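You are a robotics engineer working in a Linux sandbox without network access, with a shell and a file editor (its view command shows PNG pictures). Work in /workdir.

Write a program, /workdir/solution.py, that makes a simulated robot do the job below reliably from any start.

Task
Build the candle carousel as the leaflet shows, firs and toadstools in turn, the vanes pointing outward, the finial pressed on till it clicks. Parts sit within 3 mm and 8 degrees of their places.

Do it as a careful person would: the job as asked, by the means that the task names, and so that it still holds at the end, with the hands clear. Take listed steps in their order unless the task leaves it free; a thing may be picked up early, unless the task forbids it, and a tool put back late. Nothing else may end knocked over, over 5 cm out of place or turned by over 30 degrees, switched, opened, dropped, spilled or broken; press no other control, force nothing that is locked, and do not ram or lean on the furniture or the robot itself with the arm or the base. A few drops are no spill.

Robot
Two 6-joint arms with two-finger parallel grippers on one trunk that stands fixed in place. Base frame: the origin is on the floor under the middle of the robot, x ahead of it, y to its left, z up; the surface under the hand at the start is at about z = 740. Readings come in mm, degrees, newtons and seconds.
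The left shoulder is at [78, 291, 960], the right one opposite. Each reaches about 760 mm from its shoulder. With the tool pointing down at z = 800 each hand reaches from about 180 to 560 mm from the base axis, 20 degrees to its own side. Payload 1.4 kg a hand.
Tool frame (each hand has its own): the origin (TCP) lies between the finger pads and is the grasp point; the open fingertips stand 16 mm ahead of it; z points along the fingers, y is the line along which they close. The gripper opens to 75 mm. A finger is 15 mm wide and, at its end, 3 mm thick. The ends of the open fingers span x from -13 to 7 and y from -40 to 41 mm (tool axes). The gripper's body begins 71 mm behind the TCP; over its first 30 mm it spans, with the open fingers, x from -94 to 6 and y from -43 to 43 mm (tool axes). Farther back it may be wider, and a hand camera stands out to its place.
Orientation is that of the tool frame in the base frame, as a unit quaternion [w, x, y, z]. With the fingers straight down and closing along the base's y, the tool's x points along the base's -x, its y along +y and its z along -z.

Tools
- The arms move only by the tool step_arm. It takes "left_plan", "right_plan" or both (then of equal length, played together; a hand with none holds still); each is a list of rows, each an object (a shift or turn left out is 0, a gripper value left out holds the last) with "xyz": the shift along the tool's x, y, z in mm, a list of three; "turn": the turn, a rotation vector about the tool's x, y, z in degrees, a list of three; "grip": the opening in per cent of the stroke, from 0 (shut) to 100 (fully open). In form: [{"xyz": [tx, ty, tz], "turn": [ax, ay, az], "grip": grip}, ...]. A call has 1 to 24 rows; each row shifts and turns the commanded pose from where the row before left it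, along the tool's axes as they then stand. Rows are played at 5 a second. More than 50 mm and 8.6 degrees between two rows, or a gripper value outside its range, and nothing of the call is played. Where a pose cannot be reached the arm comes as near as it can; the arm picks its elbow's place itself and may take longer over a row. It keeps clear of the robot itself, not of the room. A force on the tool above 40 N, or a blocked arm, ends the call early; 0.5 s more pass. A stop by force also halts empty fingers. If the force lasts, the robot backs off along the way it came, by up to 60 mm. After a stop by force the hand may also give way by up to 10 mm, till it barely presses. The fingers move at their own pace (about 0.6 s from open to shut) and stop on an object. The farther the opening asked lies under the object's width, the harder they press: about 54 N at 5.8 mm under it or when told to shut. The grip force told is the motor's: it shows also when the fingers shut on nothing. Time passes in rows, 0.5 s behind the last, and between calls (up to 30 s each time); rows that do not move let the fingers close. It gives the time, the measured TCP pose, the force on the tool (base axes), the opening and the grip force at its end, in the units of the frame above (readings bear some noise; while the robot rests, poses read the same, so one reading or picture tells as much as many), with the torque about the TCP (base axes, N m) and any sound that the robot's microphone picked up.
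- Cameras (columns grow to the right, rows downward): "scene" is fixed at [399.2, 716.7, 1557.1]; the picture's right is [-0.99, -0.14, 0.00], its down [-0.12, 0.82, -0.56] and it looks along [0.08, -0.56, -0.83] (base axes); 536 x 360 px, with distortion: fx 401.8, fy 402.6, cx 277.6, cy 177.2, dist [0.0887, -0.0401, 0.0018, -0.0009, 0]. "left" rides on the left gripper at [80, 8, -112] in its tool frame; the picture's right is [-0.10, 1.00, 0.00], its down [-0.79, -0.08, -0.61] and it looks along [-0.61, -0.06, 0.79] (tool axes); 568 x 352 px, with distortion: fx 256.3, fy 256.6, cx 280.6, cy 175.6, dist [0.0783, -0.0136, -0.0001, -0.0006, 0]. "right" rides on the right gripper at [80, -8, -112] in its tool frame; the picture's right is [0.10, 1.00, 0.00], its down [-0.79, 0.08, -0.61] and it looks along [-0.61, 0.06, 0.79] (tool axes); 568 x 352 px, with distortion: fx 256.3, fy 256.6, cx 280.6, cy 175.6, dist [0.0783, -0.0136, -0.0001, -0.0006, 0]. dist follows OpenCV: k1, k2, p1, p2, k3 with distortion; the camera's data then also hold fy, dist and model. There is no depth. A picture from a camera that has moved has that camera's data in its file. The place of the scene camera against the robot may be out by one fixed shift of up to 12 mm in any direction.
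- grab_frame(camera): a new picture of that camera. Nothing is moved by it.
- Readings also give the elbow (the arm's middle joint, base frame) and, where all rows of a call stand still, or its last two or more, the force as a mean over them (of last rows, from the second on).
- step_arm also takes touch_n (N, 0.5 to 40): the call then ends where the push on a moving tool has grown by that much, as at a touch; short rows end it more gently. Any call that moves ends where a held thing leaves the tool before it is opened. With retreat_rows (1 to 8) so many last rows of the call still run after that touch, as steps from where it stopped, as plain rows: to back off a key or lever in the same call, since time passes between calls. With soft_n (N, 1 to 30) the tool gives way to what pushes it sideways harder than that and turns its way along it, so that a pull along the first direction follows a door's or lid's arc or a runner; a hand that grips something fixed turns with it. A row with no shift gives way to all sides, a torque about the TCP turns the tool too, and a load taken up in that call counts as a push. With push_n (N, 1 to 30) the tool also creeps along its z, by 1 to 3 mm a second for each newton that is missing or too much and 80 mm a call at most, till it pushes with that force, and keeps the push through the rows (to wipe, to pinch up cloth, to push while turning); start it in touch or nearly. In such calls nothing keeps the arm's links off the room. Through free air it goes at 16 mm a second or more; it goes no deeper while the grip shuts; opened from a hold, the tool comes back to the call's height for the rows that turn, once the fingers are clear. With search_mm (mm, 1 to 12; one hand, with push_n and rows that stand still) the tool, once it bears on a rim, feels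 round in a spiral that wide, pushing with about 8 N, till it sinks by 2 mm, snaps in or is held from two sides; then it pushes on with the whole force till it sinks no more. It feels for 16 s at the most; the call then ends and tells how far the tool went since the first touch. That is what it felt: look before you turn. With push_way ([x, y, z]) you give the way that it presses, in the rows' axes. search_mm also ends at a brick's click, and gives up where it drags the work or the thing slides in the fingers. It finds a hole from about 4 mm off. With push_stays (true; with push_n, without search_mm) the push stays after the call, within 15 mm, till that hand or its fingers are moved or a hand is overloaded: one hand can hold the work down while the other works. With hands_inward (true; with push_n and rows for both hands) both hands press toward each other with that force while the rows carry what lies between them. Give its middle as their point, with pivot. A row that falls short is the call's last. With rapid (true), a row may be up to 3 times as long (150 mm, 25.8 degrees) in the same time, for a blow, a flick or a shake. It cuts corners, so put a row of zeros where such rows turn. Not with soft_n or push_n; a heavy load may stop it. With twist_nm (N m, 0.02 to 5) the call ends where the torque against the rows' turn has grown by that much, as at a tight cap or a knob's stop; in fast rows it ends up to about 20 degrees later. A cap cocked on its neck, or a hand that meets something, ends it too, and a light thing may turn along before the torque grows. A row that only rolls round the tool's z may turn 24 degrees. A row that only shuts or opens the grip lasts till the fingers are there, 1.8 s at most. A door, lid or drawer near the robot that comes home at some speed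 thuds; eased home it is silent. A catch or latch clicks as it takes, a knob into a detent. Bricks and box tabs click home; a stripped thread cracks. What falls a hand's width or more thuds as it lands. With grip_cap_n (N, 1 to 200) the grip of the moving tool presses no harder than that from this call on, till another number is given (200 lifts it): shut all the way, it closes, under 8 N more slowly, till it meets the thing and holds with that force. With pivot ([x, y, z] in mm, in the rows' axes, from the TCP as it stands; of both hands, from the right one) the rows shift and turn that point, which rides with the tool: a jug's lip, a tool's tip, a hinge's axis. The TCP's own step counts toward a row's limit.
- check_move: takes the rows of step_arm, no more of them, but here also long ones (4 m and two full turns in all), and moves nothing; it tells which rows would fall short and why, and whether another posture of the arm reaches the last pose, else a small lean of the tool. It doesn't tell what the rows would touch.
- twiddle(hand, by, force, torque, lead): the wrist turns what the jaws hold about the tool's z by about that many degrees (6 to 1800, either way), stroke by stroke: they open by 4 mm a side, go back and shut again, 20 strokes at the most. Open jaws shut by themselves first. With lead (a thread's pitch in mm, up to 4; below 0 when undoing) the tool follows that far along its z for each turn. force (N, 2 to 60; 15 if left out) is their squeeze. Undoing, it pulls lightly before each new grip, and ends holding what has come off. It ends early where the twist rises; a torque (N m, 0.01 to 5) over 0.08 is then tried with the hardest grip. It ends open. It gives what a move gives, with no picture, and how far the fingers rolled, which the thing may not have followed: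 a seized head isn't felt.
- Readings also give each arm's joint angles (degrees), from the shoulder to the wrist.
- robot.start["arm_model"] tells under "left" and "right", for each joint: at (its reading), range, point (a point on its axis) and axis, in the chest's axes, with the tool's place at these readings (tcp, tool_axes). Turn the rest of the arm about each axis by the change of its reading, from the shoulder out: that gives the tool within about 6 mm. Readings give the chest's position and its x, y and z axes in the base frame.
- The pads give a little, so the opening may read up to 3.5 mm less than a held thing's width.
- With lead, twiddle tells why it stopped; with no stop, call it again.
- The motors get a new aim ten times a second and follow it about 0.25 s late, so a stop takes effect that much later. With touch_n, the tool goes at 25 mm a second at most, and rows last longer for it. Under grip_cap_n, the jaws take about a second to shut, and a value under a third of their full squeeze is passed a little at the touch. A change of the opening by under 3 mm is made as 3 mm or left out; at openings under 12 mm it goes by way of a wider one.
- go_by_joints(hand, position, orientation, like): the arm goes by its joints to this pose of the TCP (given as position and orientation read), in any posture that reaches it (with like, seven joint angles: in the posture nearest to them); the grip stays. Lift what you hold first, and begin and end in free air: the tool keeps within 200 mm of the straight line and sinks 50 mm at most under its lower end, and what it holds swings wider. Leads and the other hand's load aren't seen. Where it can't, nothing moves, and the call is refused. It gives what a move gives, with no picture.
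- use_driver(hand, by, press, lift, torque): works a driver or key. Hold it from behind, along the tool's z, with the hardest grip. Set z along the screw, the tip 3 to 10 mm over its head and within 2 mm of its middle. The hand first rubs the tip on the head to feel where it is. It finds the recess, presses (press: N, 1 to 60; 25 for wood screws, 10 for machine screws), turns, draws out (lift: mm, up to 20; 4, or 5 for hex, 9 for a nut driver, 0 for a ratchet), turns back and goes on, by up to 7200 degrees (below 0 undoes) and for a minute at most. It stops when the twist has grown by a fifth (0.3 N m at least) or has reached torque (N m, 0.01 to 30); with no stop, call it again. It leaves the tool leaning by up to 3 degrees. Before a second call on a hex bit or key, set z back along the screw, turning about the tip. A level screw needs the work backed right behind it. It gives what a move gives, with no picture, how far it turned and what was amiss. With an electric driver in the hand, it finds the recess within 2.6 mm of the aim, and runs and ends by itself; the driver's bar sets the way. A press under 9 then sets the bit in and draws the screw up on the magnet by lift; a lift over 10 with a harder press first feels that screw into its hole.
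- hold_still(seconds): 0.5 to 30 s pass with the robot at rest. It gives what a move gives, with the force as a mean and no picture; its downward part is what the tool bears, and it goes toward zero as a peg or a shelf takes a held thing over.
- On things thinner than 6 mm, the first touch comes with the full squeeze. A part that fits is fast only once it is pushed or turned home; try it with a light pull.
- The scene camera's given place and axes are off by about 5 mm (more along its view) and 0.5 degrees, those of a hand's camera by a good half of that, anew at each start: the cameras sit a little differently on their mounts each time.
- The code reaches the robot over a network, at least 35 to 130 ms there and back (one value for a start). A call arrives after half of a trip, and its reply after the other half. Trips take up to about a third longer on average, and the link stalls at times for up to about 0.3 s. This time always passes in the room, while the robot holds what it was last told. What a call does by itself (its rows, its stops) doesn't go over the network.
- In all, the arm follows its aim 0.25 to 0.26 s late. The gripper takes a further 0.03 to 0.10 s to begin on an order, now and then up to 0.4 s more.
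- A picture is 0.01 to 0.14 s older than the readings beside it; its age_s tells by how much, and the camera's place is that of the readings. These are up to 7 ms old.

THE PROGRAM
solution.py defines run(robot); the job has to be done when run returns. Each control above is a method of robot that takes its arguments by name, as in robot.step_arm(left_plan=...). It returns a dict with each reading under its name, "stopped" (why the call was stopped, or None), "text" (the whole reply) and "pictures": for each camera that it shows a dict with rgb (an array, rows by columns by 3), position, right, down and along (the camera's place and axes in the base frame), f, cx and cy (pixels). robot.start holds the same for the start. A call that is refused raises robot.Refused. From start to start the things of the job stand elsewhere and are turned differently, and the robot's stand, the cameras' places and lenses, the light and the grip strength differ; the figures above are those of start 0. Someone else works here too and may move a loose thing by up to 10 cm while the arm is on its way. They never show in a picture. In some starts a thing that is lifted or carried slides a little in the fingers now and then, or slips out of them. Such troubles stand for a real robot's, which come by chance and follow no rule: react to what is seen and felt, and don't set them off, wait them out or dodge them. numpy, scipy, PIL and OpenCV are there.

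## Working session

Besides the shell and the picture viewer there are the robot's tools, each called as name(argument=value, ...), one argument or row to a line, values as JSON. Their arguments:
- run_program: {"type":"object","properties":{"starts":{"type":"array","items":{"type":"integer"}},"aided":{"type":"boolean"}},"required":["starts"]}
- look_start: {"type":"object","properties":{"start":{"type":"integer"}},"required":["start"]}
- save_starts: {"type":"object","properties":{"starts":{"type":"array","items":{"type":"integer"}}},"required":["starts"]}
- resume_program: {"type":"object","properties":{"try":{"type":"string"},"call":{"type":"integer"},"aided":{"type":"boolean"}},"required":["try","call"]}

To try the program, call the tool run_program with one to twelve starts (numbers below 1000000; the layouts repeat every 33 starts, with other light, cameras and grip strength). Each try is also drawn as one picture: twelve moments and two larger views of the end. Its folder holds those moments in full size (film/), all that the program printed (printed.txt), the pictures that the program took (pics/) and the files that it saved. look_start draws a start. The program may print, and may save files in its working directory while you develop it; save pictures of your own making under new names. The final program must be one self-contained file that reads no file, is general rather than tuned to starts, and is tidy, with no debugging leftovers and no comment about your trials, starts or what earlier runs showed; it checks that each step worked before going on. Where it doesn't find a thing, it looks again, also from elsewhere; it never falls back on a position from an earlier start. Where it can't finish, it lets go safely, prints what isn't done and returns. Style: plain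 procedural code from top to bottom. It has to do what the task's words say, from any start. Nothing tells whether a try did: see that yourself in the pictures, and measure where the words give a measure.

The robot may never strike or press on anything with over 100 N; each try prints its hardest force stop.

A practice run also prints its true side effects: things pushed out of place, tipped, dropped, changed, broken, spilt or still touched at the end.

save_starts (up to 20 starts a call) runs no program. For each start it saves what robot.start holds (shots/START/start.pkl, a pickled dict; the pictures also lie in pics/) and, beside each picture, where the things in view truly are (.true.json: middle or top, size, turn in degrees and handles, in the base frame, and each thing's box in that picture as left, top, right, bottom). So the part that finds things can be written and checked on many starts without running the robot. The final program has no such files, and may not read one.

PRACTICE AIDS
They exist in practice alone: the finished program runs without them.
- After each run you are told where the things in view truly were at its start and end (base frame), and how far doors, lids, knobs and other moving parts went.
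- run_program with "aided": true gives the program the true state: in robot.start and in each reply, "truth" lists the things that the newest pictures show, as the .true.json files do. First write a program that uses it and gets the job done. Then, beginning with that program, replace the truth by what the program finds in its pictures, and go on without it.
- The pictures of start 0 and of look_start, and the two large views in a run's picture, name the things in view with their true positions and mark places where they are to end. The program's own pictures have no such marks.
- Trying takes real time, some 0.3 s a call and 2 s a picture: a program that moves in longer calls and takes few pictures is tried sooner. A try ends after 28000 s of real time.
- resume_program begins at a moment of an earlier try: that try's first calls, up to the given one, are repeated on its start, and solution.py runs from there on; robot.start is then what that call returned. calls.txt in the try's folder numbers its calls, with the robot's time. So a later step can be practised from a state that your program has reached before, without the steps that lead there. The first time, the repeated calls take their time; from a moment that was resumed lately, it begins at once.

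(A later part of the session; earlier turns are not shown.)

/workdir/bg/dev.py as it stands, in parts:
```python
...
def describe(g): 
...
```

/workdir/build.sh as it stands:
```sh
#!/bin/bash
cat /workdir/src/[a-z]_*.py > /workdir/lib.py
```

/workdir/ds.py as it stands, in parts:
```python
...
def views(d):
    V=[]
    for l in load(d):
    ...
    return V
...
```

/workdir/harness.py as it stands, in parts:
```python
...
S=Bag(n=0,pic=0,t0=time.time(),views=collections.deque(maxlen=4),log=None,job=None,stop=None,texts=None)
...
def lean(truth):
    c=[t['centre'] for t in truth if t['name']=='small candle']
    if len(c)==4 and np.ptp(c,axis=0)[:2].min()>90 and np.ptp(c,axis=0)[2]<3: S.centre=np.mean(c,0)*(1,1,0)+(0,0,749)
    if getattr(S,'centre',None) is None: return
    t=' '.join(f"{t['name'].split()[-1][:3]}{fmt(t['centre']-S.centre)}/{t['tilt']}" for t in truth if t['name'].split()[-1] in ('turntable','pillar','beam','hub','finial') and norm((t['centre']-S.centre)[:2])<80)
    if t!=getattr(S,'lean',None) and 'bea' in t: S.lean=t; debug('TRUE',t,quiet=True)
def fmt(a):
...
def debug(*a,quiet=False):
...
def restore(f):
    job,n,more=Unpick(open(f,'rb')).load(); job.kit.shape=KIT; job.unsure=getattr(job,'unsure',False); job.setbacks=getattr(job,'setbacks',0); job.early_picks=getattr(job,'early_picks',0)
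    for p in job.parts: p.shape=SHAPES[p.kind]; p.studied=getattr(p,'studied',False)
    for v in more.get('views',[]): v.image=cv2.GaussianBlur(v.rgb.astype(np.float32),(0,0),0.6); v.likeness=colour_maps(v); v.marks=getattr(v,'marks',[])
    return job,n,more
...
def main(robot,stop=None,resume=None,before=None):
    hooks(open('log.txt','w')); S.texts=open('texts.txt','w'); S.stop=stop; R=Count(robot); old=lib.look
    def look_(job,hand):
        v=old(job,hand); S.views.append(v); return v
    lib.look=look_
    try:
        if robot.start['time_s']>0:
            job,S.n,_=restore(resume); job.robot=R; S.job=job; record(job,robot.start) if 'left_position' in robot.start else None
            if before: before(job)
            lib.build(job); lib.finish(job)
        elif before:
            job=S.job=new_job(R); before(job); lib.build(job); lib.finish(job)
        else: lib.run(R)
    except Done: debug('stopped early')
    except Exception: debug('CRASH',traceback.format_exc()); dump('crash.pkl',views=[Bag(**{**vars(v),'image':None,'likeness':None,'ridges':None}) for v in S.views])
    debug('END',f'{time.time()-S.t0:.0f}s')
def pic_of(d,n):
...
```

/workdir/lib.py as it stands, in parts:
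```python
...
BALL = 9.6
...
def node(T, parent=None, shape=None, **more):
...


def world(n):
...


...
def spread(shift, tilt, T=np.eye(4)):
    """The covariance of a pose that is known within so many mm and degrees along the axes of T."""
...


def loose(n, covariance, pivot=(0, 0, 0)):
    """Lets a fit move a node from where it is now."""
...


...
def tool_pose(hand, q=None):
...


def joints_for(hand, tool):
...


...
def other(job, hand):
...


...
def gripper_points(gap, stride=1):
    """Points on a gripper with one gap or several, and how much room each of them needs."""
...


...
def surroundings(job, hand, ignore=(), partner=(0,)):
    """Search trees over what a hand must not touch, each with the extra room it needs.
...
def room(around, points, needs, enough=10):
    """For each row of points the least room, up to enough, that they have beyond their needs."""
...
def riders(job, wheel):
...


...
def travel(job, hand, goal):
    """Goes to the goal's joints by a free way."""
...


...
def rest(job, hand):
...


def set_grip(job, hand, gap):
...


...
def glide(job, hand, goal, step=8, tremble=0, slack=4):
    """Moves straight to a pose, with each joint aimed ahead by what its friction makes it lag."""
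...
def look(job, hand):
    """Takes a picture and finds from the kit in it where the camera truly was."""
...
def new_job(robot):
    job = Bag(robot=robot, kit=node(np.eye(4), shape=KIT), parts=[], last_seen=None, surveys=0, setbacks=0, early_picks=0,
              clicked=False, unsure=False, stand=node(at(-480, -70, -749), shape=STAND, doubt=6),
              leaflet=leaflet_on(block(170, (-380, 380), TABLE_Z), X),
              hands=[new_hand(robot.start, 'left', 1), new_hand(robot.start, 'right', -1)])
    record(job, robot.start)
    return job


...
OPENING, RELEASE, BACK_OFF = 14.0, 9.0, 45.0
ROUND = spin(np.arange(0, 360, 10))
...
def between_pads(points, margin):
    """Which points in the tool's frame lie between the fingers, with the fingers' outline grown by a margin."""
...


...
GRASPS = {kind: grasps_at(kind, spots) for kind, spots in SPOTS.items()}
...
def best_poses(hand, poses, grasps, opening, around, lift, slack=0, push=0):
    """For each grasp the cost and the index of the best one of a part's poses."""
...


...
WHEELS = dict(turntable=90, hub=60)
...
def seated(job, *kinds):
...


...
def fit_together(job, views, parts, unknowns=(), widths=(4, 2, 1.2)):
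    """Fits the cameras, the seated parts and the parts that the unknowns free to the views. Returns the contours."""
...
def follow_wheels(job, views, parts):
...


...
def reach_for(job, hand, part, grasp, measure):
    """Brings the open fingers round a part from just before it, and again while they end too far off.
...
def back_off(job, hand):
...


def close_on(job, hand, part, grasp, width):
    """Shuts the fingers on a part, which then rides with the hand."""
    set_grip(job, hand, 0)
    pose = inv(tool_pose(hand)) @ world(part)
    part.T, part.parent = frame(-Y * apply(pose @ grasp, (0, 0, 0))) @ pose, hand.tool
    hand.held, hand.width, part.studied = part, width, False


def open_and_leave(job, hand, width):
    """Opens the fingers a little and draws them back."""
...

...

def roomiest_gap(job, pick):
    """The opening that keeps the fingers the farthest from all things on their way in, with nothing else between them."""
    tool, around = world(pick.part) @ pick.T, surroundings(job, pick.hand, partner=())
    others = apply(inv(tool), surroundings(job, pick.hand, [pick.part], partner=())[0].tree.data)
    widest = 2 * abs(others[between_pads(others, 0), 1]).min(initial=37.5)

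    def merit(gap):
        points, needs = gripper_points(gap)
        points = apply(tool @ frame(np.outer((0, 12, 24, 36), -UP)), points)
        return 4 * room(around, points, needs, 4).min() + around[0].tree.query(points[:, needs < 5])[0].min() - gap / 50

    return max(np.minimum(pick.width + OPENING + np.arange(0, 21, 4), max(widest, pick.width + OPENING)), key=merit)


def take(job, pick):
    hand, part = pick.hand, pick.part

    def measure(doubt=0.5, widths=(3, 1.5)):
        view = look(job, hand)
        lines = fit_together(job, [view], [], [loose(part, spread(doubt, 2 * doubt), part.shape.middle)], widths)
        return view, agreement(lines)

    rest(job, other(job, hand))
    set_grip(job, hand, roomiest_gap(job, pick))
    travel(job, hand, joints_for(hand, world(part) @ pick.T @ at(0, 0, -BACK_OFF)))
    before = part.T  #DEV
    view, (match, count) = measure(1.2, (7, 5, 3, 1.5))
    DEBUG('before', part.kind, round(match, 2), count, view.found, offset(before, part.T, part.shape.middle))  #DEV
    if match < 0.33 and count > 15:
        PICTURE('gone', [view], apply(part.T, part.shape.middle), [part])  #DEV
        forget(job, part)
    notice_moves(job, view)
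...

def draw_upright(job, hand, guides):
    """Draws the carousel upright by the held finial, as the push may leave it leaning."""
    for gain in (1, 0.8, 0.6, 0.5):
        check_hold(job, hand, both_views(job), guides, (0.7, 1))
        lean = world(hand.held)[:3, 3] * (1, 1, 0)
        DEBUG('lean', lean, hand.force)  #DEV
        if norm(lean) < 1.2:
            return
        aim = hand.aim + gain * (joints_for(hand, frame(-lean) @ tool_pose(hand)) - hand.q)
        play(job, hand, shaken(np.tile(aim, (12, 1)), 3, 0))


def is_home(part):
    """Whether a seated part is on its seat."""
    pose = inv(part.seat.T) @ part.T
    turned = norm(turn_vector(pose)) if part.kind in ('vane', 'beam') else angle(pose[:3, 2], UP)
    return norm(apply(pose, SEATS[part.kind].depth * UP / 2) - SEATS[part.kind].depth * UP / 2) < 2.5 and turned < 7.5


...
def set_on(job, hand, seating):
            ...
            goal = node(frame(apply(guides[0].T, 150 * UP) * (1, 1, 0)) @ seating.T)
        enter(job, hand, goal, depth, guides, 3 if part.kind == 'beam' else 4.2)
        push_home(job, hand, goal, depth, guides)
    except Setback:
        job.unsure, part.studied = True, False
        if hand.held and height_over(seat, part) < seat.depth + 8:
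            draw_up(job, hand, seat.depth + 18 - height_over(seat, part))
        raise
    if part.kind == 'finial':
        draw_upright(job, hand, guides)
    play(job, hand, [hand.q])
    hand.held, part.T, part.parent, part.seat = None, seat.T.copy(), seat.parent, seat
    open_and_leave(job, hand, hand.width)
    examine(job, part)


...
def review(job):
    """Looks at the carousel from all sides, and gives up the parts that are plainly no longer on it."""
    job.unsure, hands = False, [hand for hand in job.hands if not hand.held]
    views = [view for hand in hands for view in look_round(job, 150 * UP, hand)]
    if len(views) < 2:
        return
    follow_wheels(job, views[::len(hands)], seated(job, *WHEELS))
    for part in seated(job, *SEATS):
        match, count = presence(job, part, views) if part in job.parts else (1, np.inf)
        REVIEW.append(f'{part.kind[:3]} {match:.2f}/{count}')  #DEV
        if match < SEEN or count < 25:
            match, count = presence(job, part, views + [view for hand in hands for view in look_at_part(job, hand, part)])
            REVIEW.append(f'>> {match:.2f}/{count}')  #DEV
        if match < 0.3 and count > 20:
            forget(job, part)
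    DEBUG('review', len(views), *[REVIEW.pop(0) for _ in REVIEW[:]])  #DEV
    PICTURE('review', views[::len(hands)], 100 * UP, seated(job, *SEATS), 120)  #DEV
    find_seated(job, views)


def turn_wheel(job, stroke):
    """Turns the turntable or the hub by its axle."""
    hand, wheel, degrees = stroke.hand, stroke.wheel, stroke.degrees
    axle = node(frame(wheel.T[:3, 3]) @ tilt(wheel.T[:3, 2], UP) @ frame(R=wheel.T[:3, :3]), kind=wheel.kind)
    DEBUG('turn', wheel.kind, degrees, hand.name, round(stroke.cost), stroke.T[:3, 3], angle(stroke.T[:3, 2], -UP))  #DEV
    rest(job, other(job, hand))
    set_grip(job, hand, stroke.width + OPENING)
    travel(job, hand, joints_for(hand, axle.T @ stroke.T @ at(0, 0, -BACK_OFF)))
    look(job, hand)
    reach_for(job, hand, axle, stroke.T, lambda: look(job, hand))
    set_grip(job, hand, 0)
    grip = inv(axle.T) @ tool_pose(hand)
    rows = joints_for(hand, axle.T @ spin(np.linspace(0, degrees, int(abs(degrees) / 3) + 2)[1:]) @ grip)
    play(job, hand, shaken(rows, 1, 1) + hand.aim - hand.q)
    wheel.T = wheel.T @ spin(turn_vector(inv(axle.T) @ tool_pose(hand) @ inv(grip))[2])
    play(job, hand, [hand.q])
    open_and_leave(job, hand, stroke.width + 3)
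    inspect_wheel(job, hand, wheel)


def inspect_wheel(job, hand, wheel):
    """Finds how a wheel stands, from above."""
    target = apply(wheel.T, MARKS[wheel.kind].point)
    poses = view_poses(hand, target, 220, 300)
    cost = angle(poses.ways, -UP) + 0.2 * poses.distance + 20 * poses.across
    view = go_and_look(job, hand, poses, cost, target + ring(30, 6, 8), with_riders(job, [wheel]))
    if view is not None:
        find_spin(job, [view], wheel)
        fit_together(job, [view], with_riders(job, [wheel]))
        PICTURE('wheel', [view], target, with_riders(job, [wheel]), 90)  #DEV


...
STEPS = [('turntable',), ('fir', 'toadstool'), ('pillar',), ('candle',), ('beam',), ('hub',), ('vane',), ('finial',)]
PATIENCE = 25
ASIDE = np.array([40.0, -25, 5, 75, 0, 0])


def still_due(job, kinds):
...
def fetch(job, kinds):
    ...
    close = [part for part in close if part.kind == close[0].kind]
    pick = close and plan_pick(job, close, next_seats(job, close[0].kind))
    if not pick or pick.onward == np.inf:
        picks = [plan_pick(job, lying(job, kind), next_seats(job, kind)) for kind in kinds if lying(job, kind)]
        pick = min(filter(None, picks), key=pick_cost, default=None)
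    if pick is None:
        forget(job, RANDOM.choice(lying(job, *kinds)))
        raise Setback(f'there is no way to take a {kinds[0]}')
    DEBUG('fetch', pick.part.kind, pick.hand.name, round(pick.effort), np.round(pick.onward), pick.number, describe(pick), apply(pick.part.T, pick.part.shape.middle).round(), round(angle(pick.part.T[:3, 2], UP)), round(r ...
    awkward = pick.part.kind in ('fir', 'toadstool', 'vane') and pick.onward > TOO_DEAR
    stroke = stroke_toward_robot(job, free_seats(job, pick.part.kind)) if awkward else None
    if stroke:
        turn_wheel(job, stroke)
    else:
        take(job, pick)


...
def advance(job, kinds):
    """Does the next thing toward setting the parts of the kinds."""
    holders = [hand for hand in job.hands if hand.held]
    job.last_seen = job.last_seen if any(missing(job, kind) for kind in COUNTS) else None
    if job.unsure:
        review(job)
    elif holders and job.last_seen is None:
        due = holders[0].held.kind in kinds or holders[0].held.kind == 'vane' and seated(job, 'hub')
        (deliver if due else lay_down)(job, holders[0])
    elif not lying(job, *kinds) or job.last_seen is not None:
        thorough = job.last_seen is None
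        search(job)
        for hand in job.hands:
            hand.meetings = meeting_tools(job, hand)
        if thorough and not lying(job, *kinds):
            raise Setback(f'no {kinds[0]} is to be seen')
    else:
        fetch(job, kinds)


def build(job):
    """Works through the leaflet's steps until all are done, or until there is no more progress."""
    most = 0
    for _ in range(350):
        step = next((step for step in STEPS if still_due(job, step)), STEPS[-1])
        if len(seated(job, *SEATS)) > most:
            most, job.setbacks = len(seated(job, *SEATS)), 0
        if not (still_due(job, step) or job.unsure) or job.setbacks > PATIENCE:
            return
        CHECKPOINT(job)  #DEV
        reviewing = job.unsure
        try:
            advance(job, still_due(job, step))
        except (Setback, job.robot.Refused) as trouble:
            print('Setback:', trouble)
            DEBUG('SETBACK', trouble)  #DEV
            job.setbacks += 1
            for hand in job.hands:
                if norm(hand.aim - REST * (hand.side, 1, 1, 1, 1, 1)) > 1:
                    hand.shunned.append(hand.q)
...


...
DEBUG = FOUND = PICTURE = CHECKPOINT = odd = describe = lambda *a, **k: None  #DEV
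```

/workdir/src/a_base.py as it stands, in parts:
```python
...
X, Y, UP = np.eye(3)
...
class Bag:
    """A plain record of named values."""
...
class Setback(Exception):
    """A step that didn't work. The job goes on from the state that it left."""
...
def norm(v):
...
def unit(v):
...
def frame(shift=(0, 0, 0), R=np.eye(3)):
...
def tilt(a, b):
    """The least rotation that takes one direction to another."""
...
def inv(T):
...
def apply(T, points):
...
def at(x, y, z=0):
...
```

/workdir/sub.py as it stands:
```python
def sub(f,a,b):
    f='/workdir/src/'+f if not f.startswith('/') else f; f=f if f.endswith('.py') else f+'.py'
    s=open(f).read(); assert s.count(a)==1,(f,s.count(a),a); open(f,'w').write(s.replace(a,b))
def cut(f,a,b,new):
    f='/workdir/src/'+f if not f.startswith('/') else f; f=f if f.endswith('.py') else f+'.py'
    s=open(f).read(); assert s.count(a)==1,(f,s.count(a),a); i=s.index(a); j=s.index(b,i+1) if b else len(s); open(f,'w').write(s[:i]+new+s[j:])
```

```bash
cd /workdir; cat > e.py <<'E'
from sub import *
cut('j_steps','def draw_upright(','def is_home(','')
sub('j_steps','''    if part.kind == 'finial':
        draw_upright(job, hand, guides)
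''','')
cut('j_steps','def roomiest_gap(','def take(','''def roomiest_gap(job, hand, tool, part, least):
    """The opening that keeps the fingers the farthest from all things on their way to or from a part.

    Nothing else may come between them.
    """
    around = surroundings(job, hand, partner=())
    others = apply(inv(tool), surroundings(job, hand, [part], partner=())[0].tree.data)
    widest = 2 * abs(others[between_pads(others, 0), 1]).min(initial=37.5)

    def merit(gap):
        points, needs = gripper_points(gap)
        points = apply(tool @ frame(np.outer((0, 12, 24, 36), -UP)), points)
        return 4 * room(around, points, needs, 4).min() + around[0].tree.query(points[:, needs < 5])[0].min() - gap / 50

    return max(np.minimum(least + np.arange(0, 21, 4), max(widest, least)), key=merit)


def let_go(job, hand, part, width):
    """Opens the fingers as far as there is room, and draws them back from a part."""
    gap = roomiest_gap(job, hand, tool_pose(hand), part, width + RELEASE)
    DEBUG('let_go', round(gap - width), quiet=True)  #DEV
    set_grip(job, hand, gap)
    back_off(job, hand)


''')
sub('j_steps',"set_grip(job, hand, roomiest_gap(job, pick))","set_grip(job, hand, roomiest_gap(job, hand, world(part) @ pick.T, part, pick.width + OPENING))")
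sub('k_run',", round(roomiest_gap(job, pick) - pick.width))",")")
sub('j_steps','''    open_and_leave(job, hand, hand.width)
    examine''','''    let_go(job, hand, part, hand.width)
    examine''')
sub('j_steps','''    open_and_leave(job, hand, stroke.width + 3)
''','''    let_go(job, hand, wheel, stroke.width + 3)
''')
sub('j_steps','''def inspect_wheel(''','''def lean(job):
    """Where the finial's middle is, seen from above."""
    return apply(world(seated(job, 'finial')[0]), BALL * UP) * (1, 1, 0)


def set_upright(job):
    """Rights a carousel that leans, by narrowing the fingers round the finial where it ought to be."""
    job.rightings += 1
    finial, grasps, picks = seated(job, 'finial')[0], GRASPS['finial'], []
    place = node(at(0, 0, world(finial)[2, 3]), kind='finial')
    spins = ROUND[abs(ROUND[:, :3, 1] @ unit(lean(job))) > 0.9]
    for hand in job.hands:
        around = surroundings(job, hand, [finial], partner=())
        costs, best = best_poses(hand, place.T @ spins, grasps, 2 * OPENING, around, 0)
        k = (costs + grasps.cost).argmin()
        picks.append(Bag(cost=costs[k], hand=hand, T=spins[best[k]] @ grasps.T[k], width=grasps.width[k]))
    pick = min(picks, key=lambda pick: pick.cost)
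    DEBUG('upright', lean(job), pick.hand.name, round(pick.cost, 1), describe(pick))  #DEV
    if pick.cost == np.inf:
        raise Setback('there is no way to right the carousel')
    job.unsure, hand = True, pick.hand
    rest(job, other(job, hand))
    set_grip(job, hand, pick.width + 2 * OPENING)
    travel(job, hand, joints_for(hand, place.T @ pick.T @ at(0, 0, -BACK_OFF)))
    look(job, hand)
    reach_for(job, hand, place, pick.T, lambda: look(job, hand))
    set_grip(job, hand, pick.width + 1)
    let_go(job, hand, finial, pick.width + OPENING)
    finial.parent.T = at(0, 0, finial.parent.T[2, 3]) @ tilt(finial.parent.T[:3, 2], UP) @ frame(R=finial.parent.T[:3, :3])


def inspect_wheel(''')
sub('j_steps','''    follow_wheels(job, views[::len(hands)], seated(job, *WHEELS))
''','''    follow_wheels(job, views[::len(hands)], seated(job, *WHEELS))
    if seated(job, 'finial'):
        hub = seated(job, 'hub')[0]
        fit_together(job, views, riders(job, hub), [loose(hub, spread(3, 5))], (5, 3, 2, 1.2))
        DEBUG('lean', lean(job))  #DEV
''')
sub('f_look','''setbacks=0, early_picks=0,
              clicked''','''setbacks=0, early_picks=0,
              rightings=0, clicked''')
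sub('k_run','''    if job.unsure:
        review(job)
''','''    if job.unsure:
        review(job)
    elif not kinds:
        set_upright(job)
''')
sub('k_run','''        if not (still_due(job, step) or job.unsure) or job.setbacks > PATIENCE:
            return
''','''        done = not still_due(job, step) and not job.unsure and (norm(lean(job)) < MOST_LEAN or job.rightings > 2)
        if done or job.setbacks > PATIENCE:
            return
''')
sub('k_run','PATIENCE = 25\n','PATIENCE = 25\nMOST_LEAN = 3.8\n')
E
python3 e.py && ./build.sh && sed -i "s/job.early_picks=getattr(job,'early_picks',0)/job.early_picks=getattr(job,'early_picks',0); job.rightings=getattr(job,'rightings',0)/" harness.py; grep -n "def tilt" -A8 src/a_base.py; cat > solution.py <<'E'
import sys; sys.path.insert(0,'/workdir')
import harness
def run(robot): harness.main(robot,resume='/workdir/runs/031_start194/ck1307.pkl')
E
sed -n 1305,1309p runs/031_start194/calls.txt
```

```text
54:def tilt(a, b):
55-    """The least rotation that takes one direction to another."""
56-    return turn(unit(np.cross(a, b)) * angle(a, b)[..., None])
57-
58-
59-def spin(degrees, axis=UP):
60-    return turn(np.multiply.outer(degrees, axis))
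61-
62-
1305 2495.8 s step_arm
1306 2495.9 s grab_frame
1307 2496.3 s grab_frame
1308 2502.1 s step_arm
1309 2505.7 s step_arm
```

```bash
cd /workdir; cat > solution.py <<'E'
import sys; sys.path.insert(0,'/workdir')
import harness, lib
from lib import *
def before(job):
    good=lib.let_go
    def bad(job,hand,part,width):
        lib.let_go=good
        glide(job,hand,at(-6,0,0)@tool_pose(hand),1,2)
        open_and_leave(job,hand,width-3)
    lib.let_go=bad
def run(robot): harness.main(robot,resume='/workdir/runs/030_start194/ck1260.pkl',before=before)
E
```

```text
(no output)
```

resume_program(
  try="030_start194",
  call=1260,
  aided=true,
)

```text
start 194: the program ran to its end; ended at 2542 s after 64 calls; force stops 0; side effects: none; picture: runs/032_start194/film.png
truly, at the start (base frame, mm): spindle turntable middle [550.0, 146.0, 824.0], turned -107.0 degrees; fir figure middle [456.0, 339.0, 776.0], turned 135.0 degrees; toadstool figure middle [395.0, 198.0, 769.0], turned 131.0 degrees; fir figure middle [467.0, 250.0, 776.0], turned -18.0 degrees; toadstool figure middle [283.0, 86.0, 769.0], turned -147.0 degrees; turned pillar middle [524.0, 319.0, 810.0], turned -90.0 degrees; turned pillar middle [524.0, 263.0, 810.0], turned -90.0 degrees; top beam middle [325.0, 324.0, 753.0], turned 134.0 degrees; small candle middle [324.0, 41.0, 780.0], turned -90.0 degrees; small candle middle [324.0, -9.0, 780.0], turned -90.0 degrees; small candle middle [324.0, -59.0, 780.0], turned -90.0 degrees; small candle middle [324.0, -109.0, 780.0], turned -90.0 degrees; fan hub middle [313.0, -211.0, 773.0], turned 153.0 degrees; fan vane middle [424.0, -234.0, 764.0], turned -90.0 degrees; fan vane middle [490.0, -234.0, 764.0],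 turned -90.0 degrees; fan vane middle [607.0, -236.0, 755.0], turned -64.0 degrees
truly, at the end (base frame, mm): spindle turntable middle [488.0, -35.0, 832.0], turned -123.0 degrees; fir figure middle [495.0, -67.0, 811.0], turned -118.0 degrees; toadstool figure middle [455.0, -41.0, 803.0], turned 136.0 degrees; fir figure middle [481.0, -2.0, 811.0], turned -75.0 degrees; turned pillar middle [488.0, 34.0, 814.0], turned -121.0 degrees; turned pillar middle [487.0, -103.0, 814.0], turned -100.0 degrees; top beam middle [488.0, -35.0, 866.0], turned 90.0 degrees; small candle middle [434.0, 19.0, 798.0], turned -100.0 degrees; small candle middle [434.0, -89.0, 798.0], turned -89.0 degrees; small candle middle [542.0, -88.0, 798.0], turned -109.0 degrees; small candle middle [542.0, 19.0, 798.0], turned -114.0 degrees; fan hub middle [487.0, -34.0, 911.0], turned -174.0 degrees; fan vane middle [461.0, -92.0, 911.0], turned -114.0 degrees; fan vane middle [524.0, -85.0, 913.0], turned -54.0 degrees; fan vane middle [513.0, 23.0, 911.0], turned 66.0 degrees; fan vane middle [450.0, 17.0, 910.0], turned 126.0 degrees
The carousel is built.
```

```bash
cd /workdir; cut -c1-200 runs/032_start194/log.txt | grep -v -E " look | route | hold " | awk '$1>1290 || $2>1290'
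```

```text
 1262 hole 1.58 88.0 30.0 144.0
 1266 hole 2.29 4.0 5.0 79.0
 1266 deliver finial left 1.5 None None
 1287 line_up [-6.6 3.3 1.4] [0.5 1.1 -1.7] [-0.9 -0.7 1.3] [-1.2 0.5 -6.2]
 1290 entry [-1.1 0.4 -4.1] [1.6 -1.5 1.6]
. 1291 TRUE tur[0. -0.2 83. ]/1 pil[0. 68.8 65. ]/0 pil[0. -68.2 65. ]/0 bea[0. -0.2 117. ]/180 hub[0. -1.2 162. ]/1
. 1292 TRUE tur[0. -0.2 83. ]/0 pil[0. 68.8 65. ]/0 pil[0. -68.2 65. ]/0 bea[0. -0.2 117. ]/180 hub[-1. -1.2 162. ]/2
 1294 pushed 6 [-0.5 -0.3 1.5 -0.2 1. 0.4] [-2.5 1.6 -0.2] False [-41. 44. -35. 52. 13. -16.]
. 1295 TRUE tur[0. -0.2 83. ]/0 pil[0. 68.8 65. ]/0 pil[0. -68.2 65. ]/0 bea[0. -0.2 117. ]/180 hub[0. -1.2 162. ]/2
 1297 pushed 12 [-0.5 -0.3 1.5 -0.1 0.8 0.3] [-2.4 3.3 -0.9] False [-41. 44. -35. 52. 13. -16.]
 1298 text ['heard: snap']
. 1298 TRUE tur[0. -0.2 83. ]/0 pil[0. 68.8 65. ]/0 pil[0. -68.2 65. ]/0 bea[0. -0.2 117. ]/180 hub[-1. 0.8 162. ]/3
 1298 clicked 16
. 1299 TRUE tur[-2. 0.8 83. ]/2 pil[-1. 68.8 65. ]/1 pil[-1. -67.2 65. ]/1 bea[-2. 0.8 118. ]/179 hub[-4. 2.8 162. ]/3
. 1300 TRUE tur[-3. 1.8 83. ]/3 pil[-2. 68.8 65. ]/2 pil[-2. -67.2 65. ]/2 bea[-4. 1.8 118. ]/178 hub[-7. 3.8 162. ]/5
. 1301 TRUE tur[-2. 0.8 83. ]/2 pil[-1. 68.8 65. ]/1 pil[-1. -68.2 65. ]/1 bea[-2. -0.2 118. ]/179 hub[-5. 0.8 162. ]/2
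. 1302 TRUE tur[0. -0.2 83. ]/0 pil[0. 68.8 65. ]/0 pil[-1. -68.2 65. ]/0 bea[0. -0.2 117. ]/180 hub[-1. 0.8 162. ]/2
. 1304 spin hub 0.0 [0.51] 0.51
 1304 left finial 0.74 81 [0.1 0. 0. 0.1 0.1 0.1] [([0.06, 0.32, 138.67, -1.89, -0.05, 125.4 ])]
 1304 -- 76s cpu9 158MB 20 seated
. 1309 TRUE tur[0. -0.2 83. ]/0 pil[0. 68.8 65. ]/0 bea[0. -0.2 117. ]/180 hub[-1. 0.8 162. ]/2
. 1311 TRUE tur[0. -0.2 83. ]/0 pil[0. 68.8 65. ]/0 pil[-1. -68.2 65. ]/0 bea[0. -0.2 117. ]/180 hub[-1. 0.8 162. ]/2
. 1322 spin turntable 0.0 [0.61] 0.61
. 1322 spin hub 0.0 [0.64] 0.64
 1322 lean [-0.3 0.8 0. ]
 1322 review 8 can 0.91/131 can 0.93/79 can 0.85/131 can 0.85/214 pil 0.69/303 pil 0.71/312 toa 0.75/82 toa 0.72/239 fir 0.68/346 fir 0.67/162 fin 0.82/129 van 0.64/795 van 0.68/969 van 0.67/521 van 0
 1324 END 97s
```

```bash
cd /workdir; cat > solution.py <<'E'
import sys; sys.path.insert(0,'/workdir')
import harness
def run(robot): harness.main(robot,resume='/workdir/runs/031_start194/ck1307.pkl')
E
```

```text
(no output)
```

resume_program(
  try="031_start194",
  call=1307,
  aided=true,
)

```text
start 194: the program ran to its end; ended at 2618 s after 59 calls; force stops 0; side effects: none; picture: runs/033_start194/film.png
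truly, at the start (base frame, mm): spindle turntable middle [550.0, 146.0, 824.0], turned -107.0 degrees; fir figure middle [456.0, 339.0, 776.0], turned 135.0 degrees; toadstool figure middle [395.0, 198.0, 769.0], turned 131.0 degrees; fir figure middle [467.0, 250.0, 776.0], turned -18.0 degrees; toadstool figure middle [283.0, 86.0, 769.0], turned -147.0 degrees; turned pillar middle [524.0, 319.0, 810.0], turned -90.0 degrees; turned pillar middle [524.0, 263.0, 810.0], turned -90.0 degrees; top beam middle [325.0, 324.0, 753.0], turned 134.0 degrees; small candle middle [324.0, 41.0, 780.0], turned -90.0 degrees; small candle middle [324.0, -9.0, 780.0], turned -90.0 degrees; small candle middle [324.0, -59.0, 780.0], turned -90.0 degrees; small candle middle [324.0, -109.0, 780.0], turned -90.0 degrees; fan hub middle [313.0, -211.0, 773.0], turned 153.0 degrees; fan vane middle [424.0, -234.0, 764.0], turned -90.0 degrees; fan vane middle [490.0, -234.0, 764.0], turned -90.0 degrees; fan vane middle [607.0, -236.0, 755.0], turned -64.0 degrees
truly, at the end (base frame, mm): spindle turntable middle [488.0, -35.0, 832.0], turned -122.0 degrees; fir figure middle [495.0, -67.0, 811.0], turned -117.0 degrees; toadstool figure middle [455.0, -42.0, 803.0], turned 137.0 degrees; fir figure middle [480.0, -3.0, 811.0], turned -75.0 degrees; toadstool figure middle [520.0, -27.0, 804.0], turned -117.0 degrees; turned pillar middle [488.0, 34.0, 814.0], turned -121.0 degrees; turned pillar middle [488.0, -103.0, 814.0], turned -100.0 degrees; top beam middle [488.0, -35.0, 866.0], turned 90.0 degrees; small candle middle [434.0, 19.0, 798.0], turned -100.0 degrees; small candle middle [434.0, -89.0, 798.0], turned -89.0 degrees; small candle middle [542.0, -88.0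, 798.0], turned -109.0 degrees; small candle middle [542.0, 19.0, 798.0], turned -114.0 degrees; fan hub middle [487.0, -34.0, 911.0], turned -177.0 degrees; fan vane middle [459.0, -91.0, 911.0], turned -117.0 degrees; fan vane middle [521.0, -87.0, 912.0], turned -57.0 degrees; fan vane middle [515.0, 22.0, 911.0], turned 63.0 degrees
The carousel is built.
```

```bash
cd /workdir; cut -c1-200 runs/033_start194/log.txt | grep -v -E " look | route | hold "
```

```text
 1307 -- 58s cpu2 149MB 20 seated
. 1312 TRUE tur[-3. 0.8 83. ]/2 pil[-2. 68.8 65. ]/1 bea[-3. 0.8 118. ]/178 hub[-6. 1.8 162. ]/4
. 1314 TRUE tur[-3. 0.8 83. ]/2 pil[-2. 68.8 65. ]/1 pil[-2. -67.2 65. ]/2 bea[-3. 0.8 118. ]/178 hub[-6. 1.8 162. ]/4
. 1326 spin turntable 0.0 [0.54] 0.54
. 1326 spin hub 0.0 [0.62] 0.62
 1326 lean [-4.8 2.5 0. ]
 1326 review 8 can 0.85/138 can 0.79/126 can 0.83/196 can 0.79/195 pil 0.67/288 pil 0.73/311 toa 0.76/108 toa 0.74/164 fir 0.71/344 fir 0.59/201 fin 0.80/155 van 0.62/367 van 0.61/510 van 0.71/798 van
 1326 -- 76s cpu8 168MB 20 seated
 1326 upright [-4.8 2.5 0. ] right 2.6 at[-3.21 -5.57 17.26] w24 tilt40
. 1332 reach [3.7 -2.5 -4.7]
. 1335 reach [0.3 2.6 -1.5]
. 1338 reach [-2.6 -0.3 -0. ]
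. 1341 reach [0.1 0.3 0.9]
 1341 reached finial 0.6 [0.1 0.3 0.9]
. 1342 TRUE tur[0. -0.2 83. ]/0 pil[0. 68.8 65. ]/0 pil[0. -68.2 65. ]/0 bea[0. -0.2 117. ]/180 hub[0. 0.8 162. ]/0
. 1342 let_go 9
. 1343 TRUE tur[0. -0.2 83. ]/0 pil[0. 68.8 65. ]/0 pil[0. -68.2 65. ]/0 bea[0. -0.2 117. ]/180 hub[-1. 0.8 162. ]/0
 1344 -- 93s cpu10 170MB 20 seated
. 1349 TRUE tur[0. -0.2 83. ]/0 pil[0. 68.8 65. ]/0 bea[0. -0.2 117. ]/180 hub[-1. 0.8 162. ]/0
. 1351 TRUE tur[0. -0.2 83. ]/0 pil[0. 68.8 65. ]/0 pil[0. -68.2 65. ]/0 bea[0. -0.2 117. ]/180 hub[-1. 0.8 162. ]/0
. 1363 spin turntable 0.0 [0.61] 0.61
. 1363 spin hub 0.0 [0.63] 0.63
 1363 lean [0. 0.3 0. ]
 1363 review 8 can 0.88/138 can 0.84/109 can 0.83/183 can 0.85/177 pil 0.67/264 pil 0.68/411 toa 0.72/142 toa 0.71/257 fir 0.70/386 fir 0.71/175 fin 0.80/193 van 0.64/442 van 0.64/574 van 0.77/656 van
 1366 END 113s
```

```bash
cd /workdir; grep -n "def new_hand" -A14 src/d_arm.py; cat > e.py <<'E'
from sub import *
sub('j_steps',"hand.held, hand.width, part.studied = part, width, False","hand.held, hand.width, hand.setbacks, part.studied = part, width, 0, False")
sub('k_run','''        (deliver if due else lay_down)(job, holders[0])''','''        (deliver if due and holders[0].setbacks < 7 else lay_down)(job, holders[0])''')
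sub('k_run','''            for hand in job.hands:
                if norm(hand.aim''','''            for hand in job.hands:
                hand.setbacks += 1
                if norm(hand.aim''')
E
python3 e.py; python3 - <<'E'
s=open('/workdir/harness.py').read()
s=s.replace("""    if t!=getattr""","""    if S.job and seated(S.job,'finial'):
        for x in truth:
            c=x['centre']-S.centre; S.final={k:v for k,v in getattr(S,'final',{}).items() if k[0]!=x['name'] or norm(np.array(k[1])-c)>25}; S.final[(x['name'],tuple(c))]=x['tilt']
    if t!=getattr""").replace("    debug('END',","""    for (name,c),t in sorted(getattr(S,'final',{}).items()): debug('FINAL',name,'r',round(norm(np.array(c[:2])),1),'z',round(c[2],1),'tilt',t,quiet=True)
    debug('END',""")
open('/workdir/harness.py','w').write(s)
E
```

```text
47:def new_hand(start, name, side):
48-    """All that is known about one arm.
49-
50-    q and aim are its read and its commanded joints; origin is its foot in the kit's frame; errors are the offsets
51-    of its joints and of that origin, learned from the sightings of the kit; fix is what the last sighting left over.
52-    """
53-    picture = start['pictures'][name]
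54-    axes = Rotation.from_matrix(np.transpose([picture['right'], picture['down'], picture['along']])).as_matrix()
55-    foot = frame(np.add(start['chest position'], (60, 300 * side, 0)))
56-    q = solve_joints(inv(foot) @ read_pose(start, name))
57-    return Bag(name=name, side=side, foot=foot, q=q, aim=q.copy(), gap=start[name + '_finger_gap'], held=None,
58-               mount=inv(read_pose(start, name)) @ frame(picture['position'], axes), origin=at(-480, -70, -749) @ foot,
59-               errors=np.zeros(12), doubt=np.diag(ERROR_SPREAD ** 2), sightings=[], fix=np.eye(4),
60-               shunned=[], greys=[np.array([-0.015, 0.035, -0.02])])
61-
```

```bash
cd /workdir; sed -i 's/               shunned=\[\], greys=/               shunned=[], setbacks=0, greys=/' src/d_arm.py; sed -i "s/    for p in job.parts: p.shape=SHAPES/    for h in job.hands: h.setbacks=getattr(h,'setbacks',0)\n    for p in job.parts: p.shape=SHAPES/" harness.py; ./build.sh; cat > solution.py <<'E'
import sys; sys.path.insert(0,'/workdir')
import harness
def run(robot): harness.main(robot)
E
python3 -c "import harness"; df -h /workdir | tail -1
```

```text
/dev/vda        252G   19G   63G  24% /
```

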